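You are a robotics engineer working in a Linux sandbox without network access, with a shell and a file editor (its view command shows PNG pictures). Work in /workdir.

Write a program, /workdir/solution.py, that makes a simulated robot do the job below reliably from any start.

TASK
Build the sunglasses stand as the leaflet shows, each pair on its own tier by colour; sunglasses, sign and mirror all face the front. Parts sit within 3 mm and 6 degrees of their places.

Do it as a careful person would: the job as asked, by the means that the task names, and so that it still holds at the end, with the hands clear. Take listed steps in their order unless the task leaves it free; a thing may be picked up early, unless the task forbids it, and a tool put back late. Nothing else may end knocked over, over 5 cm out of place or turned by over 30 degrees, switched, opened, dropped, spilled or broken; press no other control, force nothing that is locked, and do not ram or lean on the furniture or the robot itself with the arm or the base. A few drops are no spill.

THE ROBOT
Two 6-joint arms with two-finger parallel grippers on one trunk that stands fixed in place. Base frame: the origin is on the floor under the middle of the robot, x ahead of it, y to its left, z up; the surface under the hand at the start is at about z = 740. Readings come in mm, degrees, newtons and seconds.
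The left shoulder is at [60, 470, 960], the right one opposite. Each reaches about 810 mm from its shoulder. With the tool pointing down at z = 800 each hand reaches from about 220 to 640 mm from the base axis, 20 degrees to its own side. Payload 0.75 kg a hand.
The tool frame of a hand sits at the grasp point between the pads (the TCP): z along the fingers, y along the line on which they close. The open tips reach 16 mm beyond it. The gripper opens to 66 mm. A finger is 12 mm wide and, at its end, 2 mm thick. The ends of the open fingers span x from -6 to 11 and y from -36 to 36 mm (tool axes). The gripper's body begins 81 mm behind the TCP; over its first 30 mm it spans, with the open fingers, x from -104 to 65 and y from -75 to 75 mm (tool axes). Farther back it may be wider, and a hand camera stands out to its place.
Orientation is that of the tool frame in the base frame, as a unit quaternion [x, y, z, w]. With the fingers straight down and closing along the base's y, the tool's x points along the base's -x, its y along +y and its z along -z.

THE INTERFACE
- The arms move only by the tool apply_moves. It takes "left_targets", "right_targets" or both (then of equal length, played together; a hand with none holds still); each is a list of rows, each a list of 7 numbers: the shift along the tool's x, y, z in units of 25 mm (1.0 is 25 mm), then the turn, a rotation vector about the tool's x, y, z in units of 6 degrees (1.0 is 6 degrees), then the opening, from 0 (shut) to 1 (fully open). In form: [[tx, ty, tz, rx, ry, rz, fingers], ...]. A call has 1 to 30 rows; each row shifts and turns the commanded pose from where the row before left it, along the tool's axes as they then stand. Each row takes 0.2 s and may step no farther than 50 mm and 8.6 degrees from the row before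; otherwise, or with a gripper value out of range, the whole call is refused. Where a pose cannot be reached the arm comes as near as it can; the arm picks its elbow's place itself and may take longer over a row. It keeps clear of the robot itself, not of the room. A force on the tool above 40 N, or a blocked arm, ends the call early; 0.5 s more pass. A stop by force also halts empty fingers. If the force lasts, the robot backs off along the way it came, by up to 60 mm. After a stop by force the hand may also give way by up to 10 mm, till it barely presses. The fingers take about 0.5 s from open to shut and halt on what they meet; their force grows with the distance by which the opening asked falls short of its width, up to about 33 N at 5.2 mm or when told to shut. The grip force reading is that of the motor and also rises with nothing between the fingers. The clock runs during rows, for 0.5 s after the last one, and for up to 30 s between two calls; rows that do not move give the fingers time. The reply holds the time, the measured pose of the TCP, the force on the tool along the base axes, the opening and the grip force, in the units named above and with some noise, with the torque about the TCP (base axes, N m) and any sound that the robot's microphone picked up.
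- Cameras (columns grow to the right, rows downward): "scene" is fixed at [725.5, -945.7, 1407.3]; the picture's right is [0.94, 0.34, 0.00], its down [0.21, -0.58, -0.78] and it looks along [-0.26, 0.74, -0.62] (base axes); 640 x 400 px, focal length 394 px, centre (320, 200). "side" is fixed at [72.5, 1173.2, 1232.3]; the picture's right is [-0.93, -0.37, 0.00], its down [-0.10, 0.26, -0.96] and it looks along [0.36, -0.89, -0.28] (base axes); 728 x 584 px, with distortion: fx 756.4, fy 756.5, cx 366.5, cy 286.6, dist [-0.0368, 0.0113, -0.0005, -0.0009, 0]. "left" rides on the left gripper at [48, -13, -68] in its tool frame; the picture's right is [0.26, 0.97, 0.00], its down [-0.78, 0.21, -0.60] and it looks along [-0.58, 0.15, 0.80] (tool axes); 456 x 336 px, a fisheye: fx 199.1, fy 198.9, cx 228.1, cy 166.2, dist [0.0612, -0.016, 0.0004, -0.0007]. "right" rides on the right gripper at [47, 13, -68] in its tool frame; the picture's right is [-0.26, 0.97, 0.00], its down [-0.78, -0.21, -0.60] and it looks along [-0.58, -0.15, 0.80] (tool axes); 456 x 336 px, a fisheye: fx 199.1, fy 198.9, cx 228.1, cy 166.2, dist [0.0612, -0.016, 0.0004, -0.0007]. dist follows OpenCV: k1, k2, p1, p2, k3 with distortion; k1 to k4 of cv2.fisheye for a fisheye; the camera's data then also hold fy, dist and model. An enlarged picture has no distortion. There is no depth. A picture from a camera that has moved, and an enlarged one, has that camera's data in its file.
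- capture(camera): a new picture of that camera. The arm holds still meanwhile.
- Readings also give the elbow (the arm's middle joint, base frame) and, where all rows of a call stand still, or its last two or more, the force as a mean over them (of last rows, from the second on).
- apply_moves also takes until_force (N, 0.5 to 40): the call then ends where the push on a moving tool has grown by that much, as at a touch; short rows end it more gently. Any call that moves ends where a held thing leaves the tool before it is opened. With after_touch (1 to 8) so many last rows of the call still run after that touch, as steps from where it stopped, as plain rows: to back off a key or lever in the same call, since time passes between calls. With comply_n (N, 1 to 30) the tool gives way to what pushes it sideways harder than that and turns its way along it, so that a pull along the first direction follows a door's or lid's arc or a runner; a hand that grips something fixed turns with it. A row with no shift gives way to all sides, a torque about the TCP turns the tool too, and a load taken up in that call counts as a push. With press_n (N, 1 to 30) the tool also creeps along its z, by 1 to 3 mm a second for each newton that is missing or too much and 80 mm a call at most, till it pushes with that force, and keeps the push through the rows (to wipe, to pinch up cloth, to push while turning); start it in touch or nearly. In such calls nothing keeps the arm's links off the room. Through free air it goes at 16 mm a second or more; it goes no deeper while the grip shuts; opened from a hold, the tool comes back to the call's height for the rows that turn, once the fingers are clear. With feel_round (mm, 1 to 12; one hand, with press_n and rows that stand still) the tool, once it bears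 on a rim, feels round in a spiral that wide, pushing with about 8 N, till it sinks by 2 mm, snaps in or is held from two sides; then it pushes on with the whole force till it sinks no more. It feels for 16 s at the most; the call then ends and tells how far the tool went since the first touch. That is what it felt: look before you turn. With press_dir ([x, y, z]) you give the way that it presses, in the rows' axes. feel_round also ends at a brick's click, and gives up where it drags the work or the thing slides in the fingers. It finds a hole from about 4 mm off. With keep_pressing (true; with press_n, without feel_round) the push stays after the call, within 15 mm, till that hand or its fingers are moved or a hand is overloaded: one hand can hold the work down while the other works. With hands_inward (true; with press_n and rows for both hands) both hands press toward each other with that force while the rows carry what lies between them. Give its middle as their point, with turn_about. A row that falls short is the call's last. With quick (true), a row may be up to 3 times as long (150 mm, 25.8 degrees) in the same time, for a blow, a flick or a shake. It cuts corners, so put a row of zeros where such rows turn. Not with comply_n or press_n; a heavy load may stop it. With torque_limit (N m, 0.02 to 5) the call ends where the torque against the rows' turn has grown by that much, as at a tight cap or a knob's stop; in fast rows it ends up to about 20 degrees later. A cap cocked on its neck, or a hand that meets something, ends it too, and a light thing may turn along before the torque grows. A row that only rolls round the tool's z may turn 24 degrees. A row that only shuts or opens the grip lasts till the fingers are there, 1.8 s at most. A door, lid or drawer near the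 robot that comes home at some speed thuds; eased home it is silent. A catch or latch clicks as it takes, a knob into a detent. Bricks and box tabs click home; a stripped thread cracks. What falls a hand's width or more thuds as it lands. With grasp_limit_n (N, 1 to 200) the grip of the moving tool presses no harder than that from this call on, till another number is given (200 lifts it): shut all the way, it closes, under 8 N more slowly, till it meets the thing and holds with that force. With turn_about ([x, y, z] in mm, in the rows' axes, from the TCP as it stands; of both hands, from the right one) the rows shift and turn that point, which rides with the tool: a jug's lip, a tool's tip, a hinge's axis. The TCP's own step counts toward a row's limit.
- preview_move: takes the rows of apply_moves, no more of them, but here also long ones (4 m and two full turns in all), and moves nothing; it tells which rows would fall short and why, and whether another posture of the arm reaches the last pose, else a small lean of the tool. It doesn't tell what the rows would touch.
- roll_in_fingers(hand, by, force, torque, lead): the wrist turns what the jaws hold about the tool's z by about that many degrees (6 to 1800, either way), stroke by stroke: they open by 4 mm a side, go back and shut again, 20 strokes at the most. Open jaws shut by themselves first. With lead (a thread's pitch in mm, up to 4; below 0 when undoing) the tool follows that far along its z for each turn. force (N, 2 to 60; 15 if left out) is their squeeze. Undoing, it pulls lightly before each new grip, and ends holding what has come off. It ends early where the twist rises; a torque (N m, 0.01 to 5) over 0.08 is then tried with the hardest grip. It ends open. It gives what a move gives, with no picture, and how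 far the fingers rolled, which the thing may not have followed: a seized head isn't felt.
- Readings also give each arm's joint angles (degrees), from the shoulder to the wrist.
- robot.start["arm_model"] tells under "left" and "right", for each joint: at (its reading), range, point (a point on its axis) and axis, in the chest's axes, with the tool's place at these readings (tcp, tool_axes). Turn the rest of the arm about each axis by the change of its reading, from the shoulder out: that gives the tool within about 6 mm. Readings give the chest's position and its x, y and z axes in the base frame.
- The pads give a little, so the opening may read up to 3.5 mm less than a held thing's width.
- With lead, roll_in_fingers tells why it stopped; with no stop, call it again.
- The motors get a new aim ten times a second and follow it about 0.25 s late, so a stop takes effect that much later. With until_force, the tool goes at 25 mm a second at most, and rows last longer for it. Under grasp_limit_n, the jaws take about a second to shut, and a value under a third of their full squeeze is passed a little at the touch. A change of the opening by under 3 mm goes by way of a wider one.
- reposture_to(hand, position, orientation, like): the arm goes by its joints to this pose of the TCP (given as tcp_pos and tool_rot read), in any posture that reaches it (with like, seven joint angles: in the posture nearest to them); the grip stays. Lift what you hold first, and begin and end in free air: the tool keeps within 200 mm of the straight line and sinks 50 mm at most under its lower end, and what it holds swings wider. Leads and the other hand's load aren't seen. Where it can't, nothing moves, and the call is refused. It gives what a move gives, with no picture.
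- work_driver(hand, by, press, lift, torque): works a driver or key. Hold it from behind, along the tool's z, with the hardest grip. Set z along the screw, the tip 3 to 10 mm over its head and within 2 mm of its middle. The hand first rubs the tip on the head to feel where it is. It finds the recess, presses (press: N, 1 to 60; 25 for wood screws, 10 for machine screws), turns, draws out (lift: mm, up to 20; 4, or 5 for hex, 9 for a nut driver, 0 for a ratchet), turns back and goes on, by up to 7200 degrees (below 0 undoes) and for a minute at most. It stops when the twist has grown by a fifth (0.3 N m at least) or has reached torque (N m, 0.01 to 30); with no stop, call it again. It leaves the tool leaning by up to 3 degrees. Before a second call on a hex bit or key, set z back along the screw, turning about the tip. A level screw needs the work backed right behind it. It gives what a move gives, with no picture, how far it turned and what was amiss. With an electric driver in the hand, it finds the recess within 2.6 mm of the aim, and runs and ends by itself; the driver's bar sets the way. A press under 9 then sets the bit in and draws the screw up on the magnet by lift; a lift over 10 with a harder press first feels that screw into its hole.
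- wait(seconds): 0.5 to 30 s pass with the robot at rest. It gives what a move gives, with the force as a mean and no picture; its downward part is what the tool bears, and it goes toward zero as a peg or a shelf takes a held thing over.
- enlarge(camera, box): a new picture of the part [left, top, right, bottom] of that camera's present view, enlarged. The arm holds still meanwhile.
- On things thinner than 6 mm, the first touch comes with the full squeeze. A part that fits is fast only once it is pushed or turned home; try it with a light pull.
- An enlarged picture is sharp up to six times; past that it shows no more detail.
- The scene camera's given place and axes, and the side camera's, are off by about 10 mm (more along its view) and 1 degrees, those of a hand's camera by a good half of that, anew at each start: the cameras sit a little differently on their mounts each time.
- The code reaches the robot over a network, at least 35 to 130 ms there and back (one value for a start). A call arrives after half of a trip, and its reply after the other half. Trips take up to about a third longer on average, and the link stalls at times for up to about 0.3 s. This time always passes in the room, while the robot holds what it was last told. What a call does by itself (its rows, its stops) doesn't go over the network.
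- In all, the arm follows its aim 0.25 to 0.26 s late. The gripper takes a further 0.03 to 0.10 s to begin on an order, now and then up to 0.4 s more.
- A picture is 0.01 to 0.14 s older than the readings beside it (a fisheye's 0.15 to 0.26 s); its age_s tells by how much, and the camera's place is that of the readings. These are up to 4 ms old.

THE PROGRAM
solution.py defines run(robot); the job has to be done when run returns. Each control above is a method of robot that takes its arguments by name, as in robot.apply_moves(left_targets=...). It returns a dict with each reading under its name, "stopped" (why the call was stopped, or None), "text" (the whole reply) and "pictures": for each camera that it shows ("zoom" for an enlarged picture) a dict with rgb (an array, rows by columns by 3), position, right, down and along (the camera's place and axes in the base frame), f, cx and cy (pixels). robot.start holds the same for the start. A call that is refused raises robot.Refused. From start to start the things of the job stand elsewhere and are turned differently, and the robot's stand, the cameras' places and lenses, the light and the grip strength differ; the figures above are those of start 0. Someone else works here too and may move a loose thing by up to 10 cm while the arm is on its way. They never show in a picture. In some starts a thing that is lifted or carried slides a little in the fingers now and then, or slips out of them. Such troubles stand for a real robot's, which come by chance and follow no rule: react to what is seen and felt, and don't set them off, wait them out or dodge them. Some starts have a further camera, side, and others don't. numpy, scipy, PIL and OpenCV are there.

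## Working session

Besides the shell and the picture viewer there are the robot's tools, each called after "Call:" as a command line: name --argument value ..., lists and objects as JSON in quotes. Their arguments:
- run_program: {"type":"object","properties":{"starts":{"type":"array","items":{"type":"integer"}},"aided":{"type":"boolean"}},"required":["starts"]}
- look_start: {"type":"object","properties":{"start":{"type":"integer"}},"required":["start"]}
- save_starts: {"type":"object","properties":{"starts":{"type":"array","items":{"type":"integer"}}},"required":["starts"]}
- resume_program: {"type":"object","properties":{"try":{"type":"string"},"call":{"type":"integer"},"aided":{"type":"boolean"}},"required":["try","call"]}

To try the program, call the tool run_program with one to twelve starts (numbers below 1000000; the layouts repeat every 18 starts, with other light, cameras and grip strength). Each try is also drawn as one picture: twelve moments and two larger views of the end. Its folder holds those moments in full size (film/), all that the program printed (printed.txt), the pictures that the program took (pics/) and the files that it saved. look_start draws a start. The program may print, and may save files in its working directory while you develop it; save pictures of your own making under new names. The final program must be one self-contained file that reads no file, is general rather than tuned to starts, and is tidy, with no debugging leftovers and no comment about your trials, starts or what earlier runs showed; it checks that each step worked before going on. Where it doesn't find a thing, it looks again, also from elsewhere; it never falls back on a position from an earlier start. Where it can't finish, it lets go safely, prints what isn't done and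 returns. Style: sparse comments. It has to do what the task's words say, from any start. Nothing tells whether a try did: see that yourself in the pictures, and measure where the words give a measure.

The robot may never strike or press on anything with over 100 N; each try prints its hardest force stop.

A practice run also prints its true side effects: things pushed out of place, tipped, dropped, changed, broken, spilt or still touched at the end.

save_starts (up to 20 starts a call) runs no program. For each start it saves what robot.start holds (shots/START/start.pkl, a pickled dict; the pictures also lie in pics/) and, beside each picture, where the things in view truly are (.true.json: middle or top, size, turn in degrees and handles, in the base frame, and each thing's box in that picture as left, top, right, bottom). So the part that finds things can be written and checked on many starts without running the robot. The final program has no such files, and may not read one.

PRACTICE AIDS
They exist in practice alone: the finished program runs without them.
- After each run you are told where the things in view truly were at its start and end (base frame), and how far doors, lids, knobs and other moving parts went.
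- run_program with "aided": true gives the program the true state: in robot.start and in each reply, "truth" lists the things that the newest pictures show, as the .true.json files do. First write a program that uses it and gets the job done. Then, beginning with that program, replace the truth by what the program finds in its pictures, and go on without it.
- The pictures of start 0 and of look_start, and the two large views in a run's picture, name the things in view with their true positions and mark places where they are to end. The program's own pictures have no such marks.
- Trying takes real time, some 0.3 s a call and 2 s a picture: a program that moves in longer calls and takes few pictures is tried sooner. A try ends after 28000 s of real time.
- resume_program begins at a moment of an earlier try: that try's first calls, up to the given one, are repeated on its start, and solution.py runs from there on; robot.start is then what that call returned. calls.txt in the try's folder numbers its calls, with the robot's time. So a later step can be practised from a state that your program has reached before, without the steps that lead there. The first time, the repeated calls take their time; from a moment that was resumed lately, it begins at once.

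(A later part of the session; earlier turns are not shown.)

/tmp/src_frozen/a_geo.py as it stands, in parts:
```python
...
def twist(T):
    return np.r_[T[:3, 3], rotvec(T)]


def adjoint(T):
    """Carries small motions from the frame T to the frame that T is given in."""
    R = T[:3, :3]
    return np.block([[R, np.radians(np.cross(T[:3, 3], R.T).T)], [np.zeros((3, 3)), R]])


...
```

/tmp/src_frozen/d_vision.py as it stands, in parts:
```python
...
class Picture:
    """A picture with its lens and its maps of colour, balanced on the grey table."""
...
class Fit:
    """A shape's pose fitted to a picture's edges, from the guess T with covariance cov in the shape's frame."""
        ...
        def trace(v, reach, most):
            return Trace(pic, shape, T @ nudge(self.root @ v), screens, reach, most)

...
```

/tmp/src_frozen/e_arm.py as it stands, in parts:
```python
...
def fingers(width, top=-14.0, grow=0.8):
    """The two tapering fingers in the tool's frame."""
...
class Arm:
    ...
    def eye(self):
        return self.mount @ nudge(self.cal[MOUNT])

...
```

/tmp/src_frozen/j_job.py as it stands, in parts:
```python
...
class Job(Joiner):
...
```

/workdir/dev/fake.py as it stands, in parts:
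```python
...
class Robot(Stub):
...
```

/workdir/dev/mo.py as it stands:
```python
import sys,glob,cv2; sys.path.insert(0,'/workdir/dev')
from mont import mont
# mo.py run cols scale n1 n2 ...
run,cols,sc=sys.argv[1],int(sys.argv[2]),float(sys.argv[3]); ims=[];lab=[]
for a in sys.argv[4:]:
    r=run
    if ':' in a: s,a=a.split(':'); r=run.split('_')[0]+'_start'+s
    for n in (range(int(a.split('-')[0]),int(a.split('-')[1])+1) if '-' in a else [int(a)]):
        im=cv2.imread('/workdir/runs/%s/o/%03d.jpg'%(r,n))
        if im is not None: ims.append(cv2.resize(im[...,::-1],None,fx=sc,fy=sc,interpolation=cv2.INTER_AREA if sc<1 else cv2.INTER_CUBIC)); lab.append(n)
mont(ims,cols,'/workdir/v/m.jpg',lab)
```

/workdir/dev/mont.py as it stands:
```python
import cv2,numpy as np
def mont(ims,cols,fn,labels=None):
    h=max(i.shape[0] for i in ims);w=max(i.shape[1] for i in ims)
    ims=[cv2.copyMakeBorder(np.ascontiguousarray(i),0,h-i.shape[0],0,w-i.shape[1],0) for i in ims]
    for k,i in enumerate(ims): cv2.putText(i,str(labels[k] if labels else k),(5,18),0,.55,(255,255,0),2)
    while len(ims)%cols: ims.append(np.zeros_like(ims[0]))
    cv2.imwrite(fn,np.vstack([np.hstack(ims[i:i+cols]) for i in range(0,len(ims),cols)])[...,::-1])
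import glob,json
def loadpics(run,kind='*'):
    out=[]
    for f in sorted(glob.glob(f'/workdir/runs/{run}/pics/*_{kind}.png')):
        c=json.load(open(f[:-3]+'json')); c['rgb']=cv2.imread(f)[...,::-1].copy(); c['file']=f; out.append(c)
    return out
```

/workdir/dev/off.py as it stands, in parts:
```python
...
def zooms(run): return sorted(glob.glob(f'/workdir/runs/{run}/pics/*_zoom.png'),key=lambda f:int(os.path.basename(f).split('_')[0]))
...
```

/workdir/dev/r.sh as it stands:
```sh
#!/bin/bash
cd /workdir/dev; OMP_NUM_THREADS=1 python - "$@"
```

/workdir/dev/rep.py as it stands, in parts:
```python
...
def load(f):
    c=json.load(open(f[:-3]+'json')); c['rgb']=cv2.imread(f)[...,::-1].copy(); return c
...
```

```bash
cd /workdir; python dev/mo.py 037_start214 3 0.9 41 42 43 44 45 46; grep -n -E "TROUBLE|RESULT|GRASP|PARK|PASS|STOP" runs/037_start214/log.txt | grep -v "stand is not" | tail -52 | cut -c1-170
```

```text
1003:2701   RESULT post True 0.68 0.62 [ 0.5 -0.4  0.2  0.2  0.  -0. ]
1005:2703 GRASP beam right 32 [ 418.  -281.5  740. ] tilt 9.0 skew 0 at [0.  0.  7.5]
1024:2726   RESULT beam True 0.49 0.61 [-0.5  0.7  0.2  0.2 -0.1 -0.1]
1026:2727 GRASP temple bar right 127 [ 591.8 -498.1  740. ] tilt 36.0 skew 0 at [0.  0.  7.5]
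1047:2751   RESULT temple bar True 0.78 0.73 [-0.2  0.5  1.  -0.3  0.1 -0.7]
1050:2753 GRASP grooved bar right 26 [ 663.3 -128.7  739.9] tilt -36.0 skew 0 at [0. 0. 9.]
1075:2775   RESULT grooved bar True 0.62 0.56 [ 0.9 -0.  -0.1  0.2 -0.5  0. ]
1078:2777 GRASP teal sunglasses left 46 [532.6 433.1 740.5] tilt 18.0 skew 0 at [ 0.  0. 29.]
1147:2843   RESULT teal sunglasses True 0.58 0.51 [ 2.6  8.   3.4 -1.7  0.8  0.7]
1149:2845   RESULT teal sunglasses True 0.60 0.51 [ 2.7  8.3  3.6 -2.3  1.3  0.9]
1164:2856   RESULT teal sunglasses True 0.62 0.50 [-1.7 -2.   0.9 -1.  -0.1  0. ]
1166:2858   RESULT teal sunglasses True 0.64 0.50 [-1.6 -2.1  0.7 -1.3 -0.6  0. ]
1182:2873   RESULT teal sunglasses True 0.64 0.49 [-1.2 -2.1  0.3 -1.1  0.1 -0.1]
1184:2875   RESULT teal sunglasses True 0.67 0.49 [-1.2 -2.2  0.4 -1.3 -0.  -0.2]
1214:2904   RESULT teal sunglasses True 0.59 0.52 [-1.3 -2.6  0.7 -3.1  0.5 -0.8]
1216:2906   RESULT teal sunglasses True 0.61 0.52 [-1.3 -1.7  0.4 -1.7  0.2 -0.8]
1240:2930   RESULT teal sunglasses True 0.56 0.55 [ 0.  -2.4  0.7 -2.7  0.6  0. ]
1242:2932   RESULT teal sunglasses True 0.56 0.55 [-0.  -1.7  0.7 -1.5 -0.5  0.1]
1285:2972   RESULT teal sunglasses True 0.52 0.49 [-2.   5.6  2.9 -2.6  0.6 -1.3]
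1287:2974   RESULT teal sunglasses True 0.59 0.49 [-0.   6.4  3.8 -2.1  1.1 -1.4]
1312:2996   RESULT teal sunglasses True 0.67 0.48 [-1.   2.6  0.5  0.4  0.4 -0. ]
1314:2997   RESULT teal sunglasses True 0.67 0.48 [-1.1  2.8  0.4  0.4  0.4 -0. ]
1343:3025   RESULT teal sunglasses True 0.65 0.50 [-0.2 -2.   0.7 -1.2  0.1  0.2]
1345:3027   RESULT teal sunglasses True 0.62 0.50 [-0.  -2.1  0.9 -1.6 -0.   0.1]
1378:3059   RESULT teal sunglasses True 0.58 0.53 [-0.9  2.8  1.9  2.6  0.5 -0. ]
1380:3061   RESULT teal sunglasses True 0.66 0.53 [-3.7  3.3  0.4  2.5  0.9  0. ]
1393:3074   RESULT teal sunglasses True 0.60 0.53 [ 1.  -1.1  0.6 -0.9  0.2 -0. ]
1395:3076 GRASP post right 86 [ 400.2 -444.8  739.8] tilt 18.0 skew 0 at [ 0.  0. 40.]
1415:3098   RESULT post True 0.54 0.45 [ 0.2  0.2  0.3 -0.2  0.1  0.6]
1417:3099 GRASP beam right 96 [ 417.1 -357.5  739.8] tilt 18.0 skew 0 at [0.  0.  7.5]
1438:3121   RESULT beam True 0.43 0.59 [ 0.1  0.5 -0.8  0.1 -0.1  0.1]
1440:3122 GRASP temple bar right 713 [ 750.9 -473.9  739.9] tilt 45.0 skew 0 at [-62.    0.    7.5]
1449:3131 PASS temple bar right 31 gap 27.0 [ 323.3  -94.  1067.9] at [0.  0.  7.5]
1560:3247 TROUBLE the temple bar does not go in 
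1661:3349 TROUBLE the temple bar does not go in 
1759:3461 TROUBLE the temple bar does not go in 
1760:3464 PARK temple bar [405.1 220.3] 7 10.0 250.0
1765:3469 STOP stopped in row 3 (left hand): the force on the tool passed its limit at 40 N (the readings are from after the stop); the commanded pose is now the measured
1766:3469 TROUBLE the left arm was stopped 
1867:3582 TROUBLE the temple bar does not go in 
1877:3597 GRASP temple bar left 41 [450.2 377.8 740. ] tilt 9.0 skew 0 at [0.  0.  7.5]
1881:3602 STOP stopped in row 3 (left hand): the force on the tool passed its limit at 40 N (the readings are from after the stop); the commanded pose is now the measured
1882:3602 TROUBLE the left arm was stopped 
1884:3603 GRASP temple bar left 41 [442.3 379.6 740. ] tilt 9.0 skew 0 at [0.  0.  7.5]
1888:3608 STOP stopped in row 3 (left hand): the force on the tool passed its limit at 41 N (the readings are from after the stop); the commanded pose is now the measured
1889:3608 TROUBLE the left arm was stopped 
1891:3609 GRASP temple bar left 41 [442.1 379.9 740. ] tilt 9.0 skew 0 at [0.  0.  7.5]
1895:3613 STOP stopped in row 3 (left hand): the force on the tool passed its limit at 41 N (the readings are from after the stop); the commanded pose is now the measured
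1896:3613 TROUBLE the left arm was stopped 
1898:3615 GRASP temple bar left 41 [442.2 380.  740. ] tilt 9.0 skew 0 at [0.  0.  7.5]
1902:3619 STOP stopped in row 3 (left hand): the force on the tool passed its limit at 42 N (the readings are from after the stop); the commanded pose is now the measured
1903:3619 TROUBLE the left arm was stopped 
```

View /workdir/v/m.jpg

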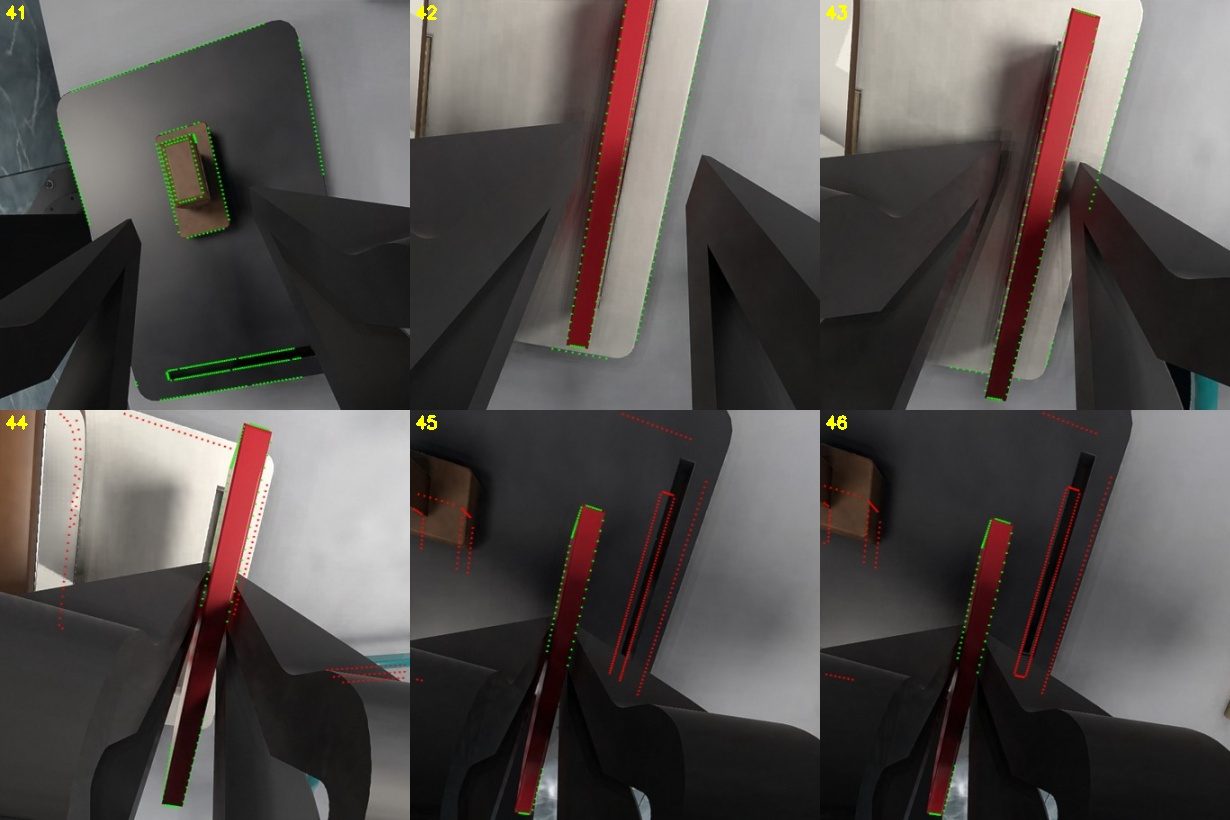

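```bash
cd /workdir; grep MOUNT runs/037_start214/log.txt; grep -h MOUNT runs/03[4-7]_start*/log.txt | awk '{$1="";print}' | python -c "
import sys,re,numpy as np
A=[];
for l in sys.stdin:
    v=[float(x) for x in re.findall(r'-?\d+\.\d*',l.split(']',1)[1])]; A.append(v)
    if 'False' in l or abs(np.array(v[:3])).max()>9: print(l.strip())
A=np.array(A); print(len(A),A.mean(0).round(1),A.std(0).round(1))
"; sed -n 1,12p runs/037_start214/log.txt | cut -c1-200; ls runs/037_start214/pics | head -12
```

```text
  10 MOUNT right [np.True_, np.True_] [-4.2  3.2 -6.   0.3 -0.4  0.5]
  13 MOUNT left [np.False_, np.False_] [0. 0. 0. 0. 0. 0.]
  19 MOUNT left [np.False_, np.False_] [0. 0. 0. 0. 0. 0.]
  23 MOUNT left [np.False_, np.True_] [ 7.4 -2.1 16.8 -0.2  0.3 -0.1]
MOUNT right [np.True_, np.True_] [ 2.6 2.2 19.9 -0.2 0.2 -0.4]
MOUNT right [np.True_, np.True_] [ 7.4 -2.6 -16.1 0.4 0.5 0.5]
MOUNT right [np.True_, np.True_] [ 1.8 -5.9 -14.3 0.2 -0.2 -0.3]
MOUNT left [np.True_, np.True_] [-0.6 -1.7 -9.2 -0.3 0.1 0.4]
MOUNT left [np.True_, np.True_] [ 6.8 -1.2 -12.7 -0.2 -0.4 -0.5]
MOUNT left [np.True_, np.True_] [ 2.9 0.8 9.8 -0.1 -0. 0. ]
MOUNT left [np.True_, np.True_] [ 6.9 -1. -9.5 0.3 -0.5 0.2]
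MOUNT right [np.True_, np.True_] [ 1.1 -2.6 -10.5 0.1 0.1 0.1]
MOUNT left [np.False_, np.False_] [0. 0. 0. 0. 0. 0.]
MOUNT left [np.False_, np.False_] [0. 0. 0. 0. 0. 0.]
MOUNT left [np.False_, np.True_] [ 7.4 -2.1 16.8 -0.2 0.3 -0.1]
MOUNT right [np.True_, np.True_] [-4.2 7. -9.4 -0.4 -0.6 0.3]
MOUNT right [np.True_, np.True_] [ 4.7 -2.2 -10.7 0.1 0.3 0.3]
70 [0.9 0.6 0.2 0.1 0.  0. ] [3.7 3.2 6.9 0.2 0.3 0.4]
  10 MOUNT right [np.True_, np.True_] [-4.2  3.2 -6.   0.3 -0.4  0.5]
  13 MOUNT left [np.False_, np.False_] [0. 0. 0. 0. 0. 0.]
  19 MOUNT left [np.False_, np.False_] [0. 0. 0. 0. 0. 0.]
  23 MOUNT left [np.False_, np.True_] [ 7.4 -2.1 16.8 -0.2  0.3 -0.1]
  25 L1 l 
  35   found post[475. 140.] 0.63 pink[537. 175.] 0.61
  35   tried post[462. 165.][0.26 0.25 0.88] post[478. 144.][0.63 0.61 0.97] post[479. 142.][0.62 0.60 0.96] mirror[582. 316.][0.29 0.31 0.90] pink[541. 178.][0.61 0.56 0.74]
  38 L2 l post[0.38 0.36 0.94 n280 s2.1] pink[0.47 0.31 0.56 n435 s1.9]
  54   found plinth[520. -53.] 0.62 post[386. -51.] 0.64 teal[340.  92.] 0.57
  54   tried plinth[523. -49.][0.62 0.58 0.96] beam[ 408. -199.][0.64 0.43 0.97] beam[ 408. -198.][0.64 0.39 0.97] beam[ 457. -189.][0.29 0.16 0.80] beam[ 463. -189.][0.31 0.17 0.82] beam[ 396. -202.]
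  58   wider pink sunglasses False 0.26 500
  59   wider post False 0.13 312
000_left.json
000_left.png
000_right.json
000_right.png
000_scene.json
000_scene.png
000_side.json
000_side.png
002_zoom.json
002_zoom.png
004_zoom.json
004_zoom.png
```

```bash
cd /workdir; sed -n '1,/def read/p' src/e_arm.py | grep -n -E "mount|MOUNT|eye|LOCAL" ; grep -n "def fingers" -A22 src/*.py | cut -d- -f3- ; cat > /tmp/t3.py <<'EOF'
from fake import *
import off, d_vision as D
run='037_start214'; files=zooms(run); ims=[]
job=J.Job(Robot(214)); arm=job.arms[1]
for k,w in zip(range(2,8),(24,66)*3):
    f=files[k]; c=json.load(open(f[:-3]+'json')); c['rgb']=cv2.imread(f)[...,::-1].copy()
    pic=D.Picture(c,arm.white); pic.blind[:]=False
    shape=J.fingers(w); best=[]
    for dz in (-24,-12,0,12,24,36):
        arm.cal[J.MOUNT]=[0,0,dz,0,0,0]; T=J.inv(arm.eye()); root=J.adjoint(J.inv(T))*np.array([5,5,6,.6,.6,.6])
        fit=D.Fit(pic,shape,T,root@root.T+np.diag(J.MODEL_DOUBT**2),shape.core[:0])
        arm.cal[:]=0
        best.append((fit.score,J.twist(J.inv(arm.eye())@J.inv(fit.T)),fit))
    print(k,w,[(round(b[0],2),b[1][:3].round(0).tolist()) for b in best])
    fit=max(best,key=lambda b:b[0])[2]; im=pic.rgb.copy()
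    for u,v in fit.trace.uv: cv2.circle(im,(int(u),int(v)),1,(0,255,0),-1)
    ims.append(cv2.resize(im,(400,400)))
cv2.imwrite('/workdir/v/m.jpg',np.vstack([np.hstack(ims[0::2]),np.hstack(ims[1::2])])[...,::-1])
EOF
dev/r.sh < /tmp/t3.py
```

```text
7:OFFSET, FLEX, BASE, LOCAL, MOUNT = slice(0, 6), slice(6, 12), slice(12, 18), slice(18, 24), slice(24, 30)
9:LOCAL_DOUBT = np.array([1.0, 1.0, 1.0, 0.17, 0.17, 0.17])
54:        self.mount = inv(self.fk(self.q)) @ camera_pose(self.lens)
104:        return self.footing() @ self.fk(q + self.error(q)) @ nudge(self.cal[LOCAL])
108:        q = self.ik(inv(self.footing()) @ T @ inv(nudge(self.cal[LOCAL])))
111:    def eye(self):
112:        return self.mount @ nudge(self.cal[MOUNT])
115:        return self.tool() @ self.eye()
122:                     adjoint(T @ self.mount)]

    """The two tapering fingers in the tool's frame."""
    shape, solids = Shape(), []
    for side in (-1, 1):
        tip = np.array([[-1.65, 0, 16], [8.35, 0, 16], [8.35, 1.67, 16], [-1.65, 1.67, 16]])
        root = np.array([[-12.2, 2.9, -14], [14.3, 2.9, -14], [14.3, 14.9, -14], [-12.2, 14.9, -14]])
        tip, root = ((ring + Y * width / 2) * [1, side, 1] for ring in (tip, tip + (root - tip) * (16 - top) / 30))
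        normals = side * unit(np.cross(root - tip, np.roll(tip, -1, 0) - tip))
        for i in range(4):
            shape.line(tip[i], root[i], normals[i - 1], normals[i], 0, BLACK, gap=0.7)
            shape.line(tip[i], tip[(i + 1) % 4], normals[i], Z, 0, BLACK, gap=0.7)
        solids.append(np.r_[np.c_[normals, (normals * tip).sum(1)], [[0, 0, 1, 16], [0, 0, -1, -top]]])
    shape.edges, shape.spots, shape.centre = np.array(shape.edges), np.zeros((0, 7)), np.zeros(3)
    shape.core, shape.screen = np.array(solids) - [0, 0, 0, 0.2], np.array(solids) + [0, 0, 0, grow]
    return shape


class Arm:
    """One arm: its kinematics, as read and as calibrated, and its moves."""

    def __init__(self, robot, name):
        self.robot, self.name, self.side = robot, name, 1 if name == "left" else -1
        model = robot.start["arm_model"][name]
2 24 [(np.float64(0.2), [5.0, 1.0, -23.0]), (np.float64(0.21), [5.0, -0.0, -15.0]), (np.float64(0.7), [5.0, 11.0, -1.0]), (np.float64(0.7), [5.0, 11.0, -0.0]), (np.float64(0.7), [5.0, 11.0, -0.0]), (np.float64(0.49), [7.0, 6.0, 15.0])]
3 66 [(np.float64(0.23), [-1.0, -1.0, -14.0]), (np.float64(0.26), [1.0, -2.0, -7.0]), (np.float64(0.66), [5.0, 10.0, 1.0]), (np.float64(0.66), [5.0, 10.0, 1.0]), (np.float64(0.59), [8.0, 8.0, 10.0]), (np.float64(0.57), [10.0, 6.0, 20.0])]
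4 24 [(np.float64(0.21), [4.0, 1.0, -25.0]), (np.float64(0.23), [4.0, -1.0, -15.0]), (np.float64(0.77), [5.0, 10.0, 1.0]), (np.float64(0.78), [5.0, 10.0, 2.0]), (np.float64(0.55), [1.0, 4.0, 19.0]), (np.float64(0.55), [1.0, 4.0, 19.0])]
5 66 [(np.float64(0.2), [-3.0, -3.0, -23.0]), (np.float64(0.22), [0.0, -2.0, -12.0]), (np.float64(0.84), [5.0, 10.0, 1.0]), (np.float64(0.84), [5.0, 10.0, 1.0]), (np.float64(0.63), [9.0, 8.0, 10.0]), (np.float64(0.7), [12.0, 4.0, 26.0])]
6 24 [(np.float64(0.2), [4.0, 2.0, -25.0]), (np.float64(0.77), [5.0, 11.0, 1.0]), (np.float64(0.78), [5.0, 10.0, 1.0]), (np.float64(0.78), [5.0, 10.0, 2.0]), (np.float64(0.78), [5.0, 10.0, 2.0]), (np.float64(0.53), [1.0, 4.0, 19.0])]
7 66 [(np.float64(0.22), [-3.0, -1.0, -23.0]), (np.float64(0.24), [1.0, -2.0, -8.0]), (np.float64(0.8), [5.0, 10.0, 1.0]), (np.float64(0.8), [5.0, 10.0, 1.0]), (np.float64(0.57), [9.0, 8.0, 10.0]), (np.float64(0.38), [12.0, 1.0, 33.0])]
```

View /workdir/v/m.jpg

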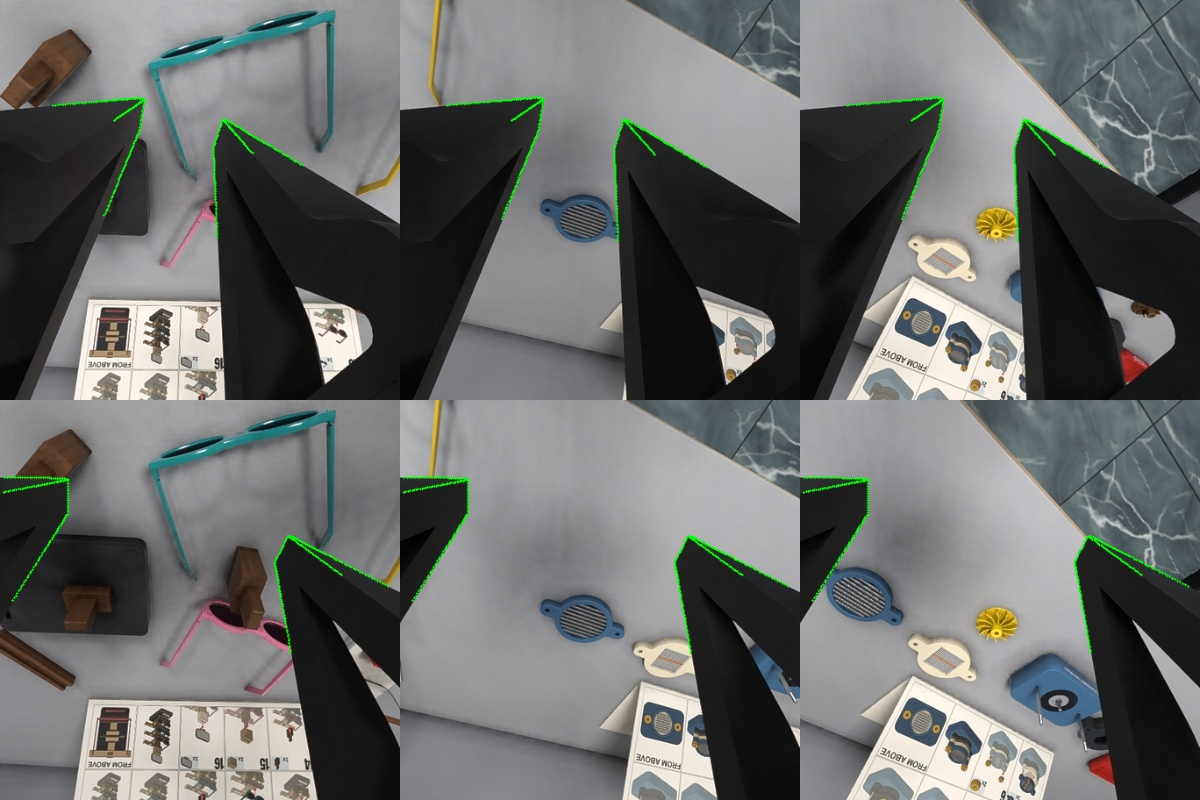

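```bash
cd /workdir; grep -n -E "TROUBLE|GRASP|PARK|PASS|STOP|IDENT|forget|found .+\]|DRAW|BLOCK" runs/037_start221/log.txt | cut -c1-170 | sed -n '/temple bar right/,$p' | grep -v -E "GRASP (beam|post|groov|yell)" | tail -42; grep -n "pink" runs/037_start221/log.txt | grep -E "PARK|GRASP" | head -3
```

```text
360: 653 PARK temple bar [357.7 242.6] 65 19.0 263.0
366: 663 GRASP temple bar left 127 [356.8 241.9 739.9] tilt 36.0 skew 0 at [0.  0.  7.5]
412: 727 GRASP teal sunglasses left 46 [315.6 102.4 740.2] tilt 18.0 skew 0 at [ 0.  0. 29.]
462: 794   forget beam [ 363.4 -265.4  740. ]
465: 796   forget beam [ 363.4 -265.4  740. ]
466: 796 TROUBLE the beam is not where it was 
468: 800   found beam[ 350. -354.] 0.47
473: 809 IDENTIFY beam [19.3  0.  17.6  0. ] 2 [0.54, 0.0, 0.54, 0.0] [  0.   -0.    1.  738.6]
496: 836 GRASP temple bar right 1007 [ 703.8 -232.   740. ] tilt 36.0 skew 0 at [-79.5   0.   17.6]
504: 848 PARK temple bar [ 608.5 -277.3] 35 170.0 -216.0
509: 860 GRASP temple bar right 118 [ 608.2 -278.5  740. ] tilt 9.0 skew 0 at [0.  0.  7.5]
557: 925 GRASP pink sunglasses left 66 [353.3 407.4 800.6] tilt 3.0 skew 0 at [-69.5  30.   34. ]
559: 929   forget pink sunglasses [353.3 407.4 800.6]
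560: 929 TROUBLE the pink sunglasses is not where it was 
568: 935   found pink[370. 345.] 0.46
573: 943 IDENTIFY pink sunglasses [0.  0.  0.  3.9 0.  0.  0.  3.9] 4 [0.0, 0.0, 0.0, 0.42, 0.0, 0.0, 0.0, 0.41] [ -0.   -0.1  -1.  786.6]
574: 943   forget pink sunglasses [368.4 343.1 786.6]
591: 957   found pink[369. 344.] 0.51
596: 965 IDENTIFY pink sunglasses [0.  0.  0.  3.7 0.  0.  0.  3.8] 4 [0.0, 0.0, 0.0, 0.41, 0.0, 0.0, 0.0, 0.43] [ -0.   -0.1  -1.  786.9]
598: 965 GRASP pink sunglasses left 136 [370.4 344.4 784.5] tilt -5.0 skew 0 at [-69.5  70.   34. ]
600: 968   forget pink sunglasses [370.4 344.4 784.5]
601: 968 TROUBLE the pink sunglasses is not where it was 
624: 990   found pink[368. 346.] 0.49
629: 998 IDENTIFY pink sunglasses [0.  0.  0.  4.  0.  0.  0.  3.7] 4 [0.0, 0.0, 0.0, 0.42, 0.0, 0.0, 0.0, 0.42] [ -0.   -0.1  -1.  786. ]
630: 998   forget pink sunglasses [368.5 344.4 786. ]
647:1016   found pink[370. 346.] 0.60
652:1024 IDENTIFY pink sunglasses [0.  0.  0.  3.7 0.  0.  0.  3.9] 4 [0.0, 0.0, 0.0, 0.41, 0.0, 0.0, 0.0, 0.42] [ -0.   -0.1  -1.  787.2]
653:1024   forget pink sunglasses [367.9 345.1 787.2]
655:1026   found pink[370. 343.] 0.56
660:1035 IDENTIFY pink sunglasses [0.  0.  0.  3.8 0.  0.  0.  3.9] 4 [0.0, 0.0, 0.0, 0.42, 0.0, 0.0, 0.0, 0.42] [ -0.   -0.1  -1.  786.9]
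662:1036 GRASP pink sunglasses left 169 [370.2 345.2 784.5] tilt 4.0 skew 0 at [69.5 30.  34. ]
664:1039   forget pink sunglasses [370.2 345.2 784.5]
665:1039 TROUBLE the pink sunglasses is not where it was 
688:1058   found pink[368. 346.] 0.51
693:1066 IDENTIFY pink sunglasses [0.  0.  0.  3.7 0.  0.  0.  3.7] 4 [0.0, 0.0, 0.0, 0.41, 0.0, 0.0, 0.0, 0.42] [ -0.   -0.1  -1.  787.1]
694:1066   forget pink sunglasses [367.7 345.9 787.1]
711:1082   found pink[370. 346.] 0.60
716:1090 IDENTIFY pink sunglasses [0.  0.  0.  3.9 0.  0.  0.  3.8] 4 [0.0, 0.0, 0.0, 0.41, 0.0, 0.0, 0.0, 0.42] [ -0.   -0.1  -1.  786.1]
717:1090   forget pink sunglasses [368.4 344.7 786.1]
719:1092   found pink[370. 343.] 0.56
724:1100 IDENTIFY pink sunglasses [0.  0.  0.  3.6 0.  0.  0.  3.8] 4 [0.0, 0.0, 0.0, 0.41, 0.0, 0.0, 0.0, 0.42] [ -0.   -0.1  -1.  786.8]
725:1100   forget pink sunglasses [367.4 345.  786.8]
69: 222 GRASP pink sunglasses left 81 [550.8  73.8 740.2] tilt 27.0 skew 0 at [-69.5  30.   34. ]
76: 236 PARK pink sunglasses [334.6 444.6] 32 -1.0 458.0
557: 925 GRASP pink sunglasses left 66 [353.3 407.4 800.6] tilt 3.0 skew 0 at [-69.5  30.   34. ]
```

```bash
cd /workdir; sed -n 69,90p runs/037_start221/log.txt | cut -c1-200;  grep -n "pink" runs/037_start221/log.txt | sed -n '12,24p' | cut -c1-220; sed -n 557,574p runs/037_start221/log.txt | cut -c1-200
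```

```text
 222 GRASP pink sunglasses left 81 [550.8  73.8 740.2] tilt 27.0 skew 0 at [-69.5  30.   34. ]
 228 L23 l pink[0.62 0.53 0.82 n440 s0.7] gbar[0.72 0.54 0.78 n150 s0.4]
 231 L24 l pink[0.52 0.45 0.78 n352 s0.9] gbar[0.67 0.56 0.88 n95 s0.7]
 232   at grip [-1.   0.1 -0.7]
 232   width 2.2 3.2
 234 L25 l pink[0.53 0.46 0.72 n192 s0.8] gbar[0.68 0.52 0.83 n429 s1.4]
 234   held [ 1.2  0.  -1.6  0.3  0.3  0.3]
 236 PARK pink sunglasses [334.6 444.6] 32 -1.0 458.0
 245 L26 l !pink[0.36 0.09 0.58 n178 s1.3] yellow[0.44 0.44 0.35 n297 s2.3]
 249 INHAND pink sunglasses [1.6 1.3] [np.float64(3.6), np.float64(2.8), np.float64(2.8), np.float64(2.7), np.float64(2.6), np.float64(2.5)] 2.2
 249 L27 l pink[0.64 0.22 0.67 n93 s1.0]
 251   carry   [-0.2  0.5  0.9  0.2 -0.1  0.4] [0.7 0.3 4. ]
 252   carry T [ 0.6  0.6  1.1  0.1 -0.1  0.8] [-0.1  0.3  4.5]
 255 L28 l !pink[0.23 0.08 0.46 n438 s1.5] yellow[0.42 0.40 0.56 n276 s1.3]
 255   forget pink sunglasses [334.  443.9 740. ]
 258   found pink[341. 402.] 0.46
 258   tried pink[341. 403.][0.46 0.35 0.53] pink[310. 373.][0.26 0.22 0.43] pink[340. 402.][0.37 0.06 0.46] pink[344. 403.][0.29 0.04 0.75] pink[344. 404.][0.25 0.03 0.75] pink[292. 348.][0.34 0.07 0
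 263 GRASP grooved bar right 141 [633.5 -64.6 739.8] tilt 45.0 skew 35 at [0. 0. 9.]
 269 L29 r gbar[0.64 0.59 0.95 n419 s1.0]
 272 L30 r gbar[0.62 0.59 0.97 n419 s0.9]
 272   at grip [0.9 2.4 3.1]
 273   at grip [0.7 1.2 1.7]
71: 231 L24 l pink[0.52 0.45 0.78 n352 s0.9] gbar[0.67 0.56 0.88 n95 s0.7]
74: 234 L25 l pink[0.53 0.46 0.72 n192 s0.8] gbar[0.68 0.52 0.83 n429 s1.4]
76: 236 PARK pink sunglasses [334.6 444.6] 32 -1.0 458.0
77: 245 L26 l !pink[0.36 0.09 0.58 n178 s1.3] yellow[0.44 0.44 0.35 n297 s2.3]
78: 249 INHAND pink sunglasses [1.6 1.3] [np.float64(3.6), np.float64(2.8), np.float64(2.8), np.float64(2.7), np.float64(2.6), np.float64(2.5)] 2.2
79: 249 L27 l pink[0.64 0.22 0.67 n93 s1.0]
82: 255 L28 l !pink[0.23 0.08 0.46 n438 s1.5] yellow[0.42 0.40 0.56 n276 s1.3]
83: 255   forget pink sunglasses [334.  443.9 740. ]
84: 258   found pink[341. 402.] 0.46
85: 258   tried pink[341. 403.][0.46 0.35 0.53] pink[310. 373.][0.26 0.22 0.43] pink[340. 402.][0.37 0.06 0.46] pink[344. 403.][0.29 0.04 0.75] pink[344. 404.][0.25 0.03 0.75] pink[292. 348.][0.34 0.07 0.75]
127: 328 L40 l pink[0.51 0.17 0.75 n500 s0.0]
128: 332 L41 l !pink[0.23 0.14 0.75 n500 s2.1]
129: 334 L42 l !pink[0.22 0.14 0.75 n500 s2.1]
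 925 GRASP pink sunglasses left 66 [353.3 407.4 800.6] tilt 3.0 skew 0 at [-69.5  30.   34. ]
 929 L164 l !pink[0.03 0.02 0.75 n500 s0.9] holder[0.33 0.35 0.98 n82 s0.4] !mirror[0.77 0.59 0.64 n18 s0.2]
 929   forget pink sunglasses [353.3 407.4 800.6]
 929 TROUBLE the pink sunglasses is not where it was 
 930 L165 l !holder[0.00 0.00 0.00 n0 s0.0] !mirror[0.00 0.00 0.00 n0 s0.0]
 931   found 
 931   tried pink[368. 348.][0.49 0.22 0.75]
 932 L166 l !holder[0.00 0.00 0.00 n0 s0.0] !mirror[0.00 0.00 0.00 n0 s0.0] !leaflet[0.74 0.52 0.94 n12 s0.4]
 933   found 
 933   tried pink[378. 343.][0.35 0.08 0.64] pink[372. 343.][0.47 0.28 0.88] pink[372. 343.][0.41 0.16 0.86]
 935 L167 l !holder[0.00 0.00 0.00 n0 s0.0] !mirror[0.00 0.00 0.00 n0 s0.0] !leaflet[0.72 0.58 0.94 n13 s0.4]
 935   found pink[370. 345.] 0.46
 935   tried pink[370. 345.][0.46 0.32 0.60] pink[370. 343.][0.39 0.11 0.61]
 938 L168 l !pink[0.07 0.06 0.14 n500 s2.0]
 940 L169 l pink[0.42 0.16 0.71 n500 s0.3]
 943 L170 l pink[0.37 0.19 0.90 n500 s1.4]
 943 IDENTIFY pink sunglasses [0.  0.  0.  3.9 0.  0.  0.  3.9] 4 [0.0, 0.0, 0.0, 0.42, 0.0, 0.0, 0.0, 0.41] [ -0.   -0.1  -1.  786.6]
 943   forget pink sunglasses [368.4 343.1 786.6]
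```

```bash
cd /workdir; sed -n 122,132p runs/037_start221/log.txt | cut -c1-160; python dev/mo.py 037_start221 4 0.72 24 25 26 27 28 40 41 42 167 168 169 170
```

```text
 321   carry T [-0.1  0.5  0.6  0.2 -0.1  0.1] [-3.9  9.2  3.8]
 321   home 0.6
 321   try 0 True [0. 0.] [0. 0.]
 323 L39 l sign[0.89 0.57 0.94 n68 s1.8] plinth[0.79 0.52 0.97 n127 s0.8]
 324   RESULT sign True 0.89 0.89 [ 0.2 -0.6  0.4 -1.6 -0.2  0.3]
 328 L40 l pink[0.51 0.17 0.75 n500 s0.0]
 332 L41 l !pink[0.23 0.14 0.75 n500 s2.1]
 334 L42 l !pink[0.22 0.14 0.75 n500 s2.1]
 334 IDENTIFY pink sunglasses [0.  5.5 0.  0.  0.  5.6 0.  0. ] 4 [0.0, 0.46, 0.0, 0.0, 0.0, 0.51, 0.0, 0.0] [ -0.1  -0.1  -1.  793.2]
 337 CHECKPOINT 148 beam
 339 GRASP beam right 31 [ 364.3 -394.   740. ] tilt 0.0 skew 0 at [0.  0.  7.5]
```

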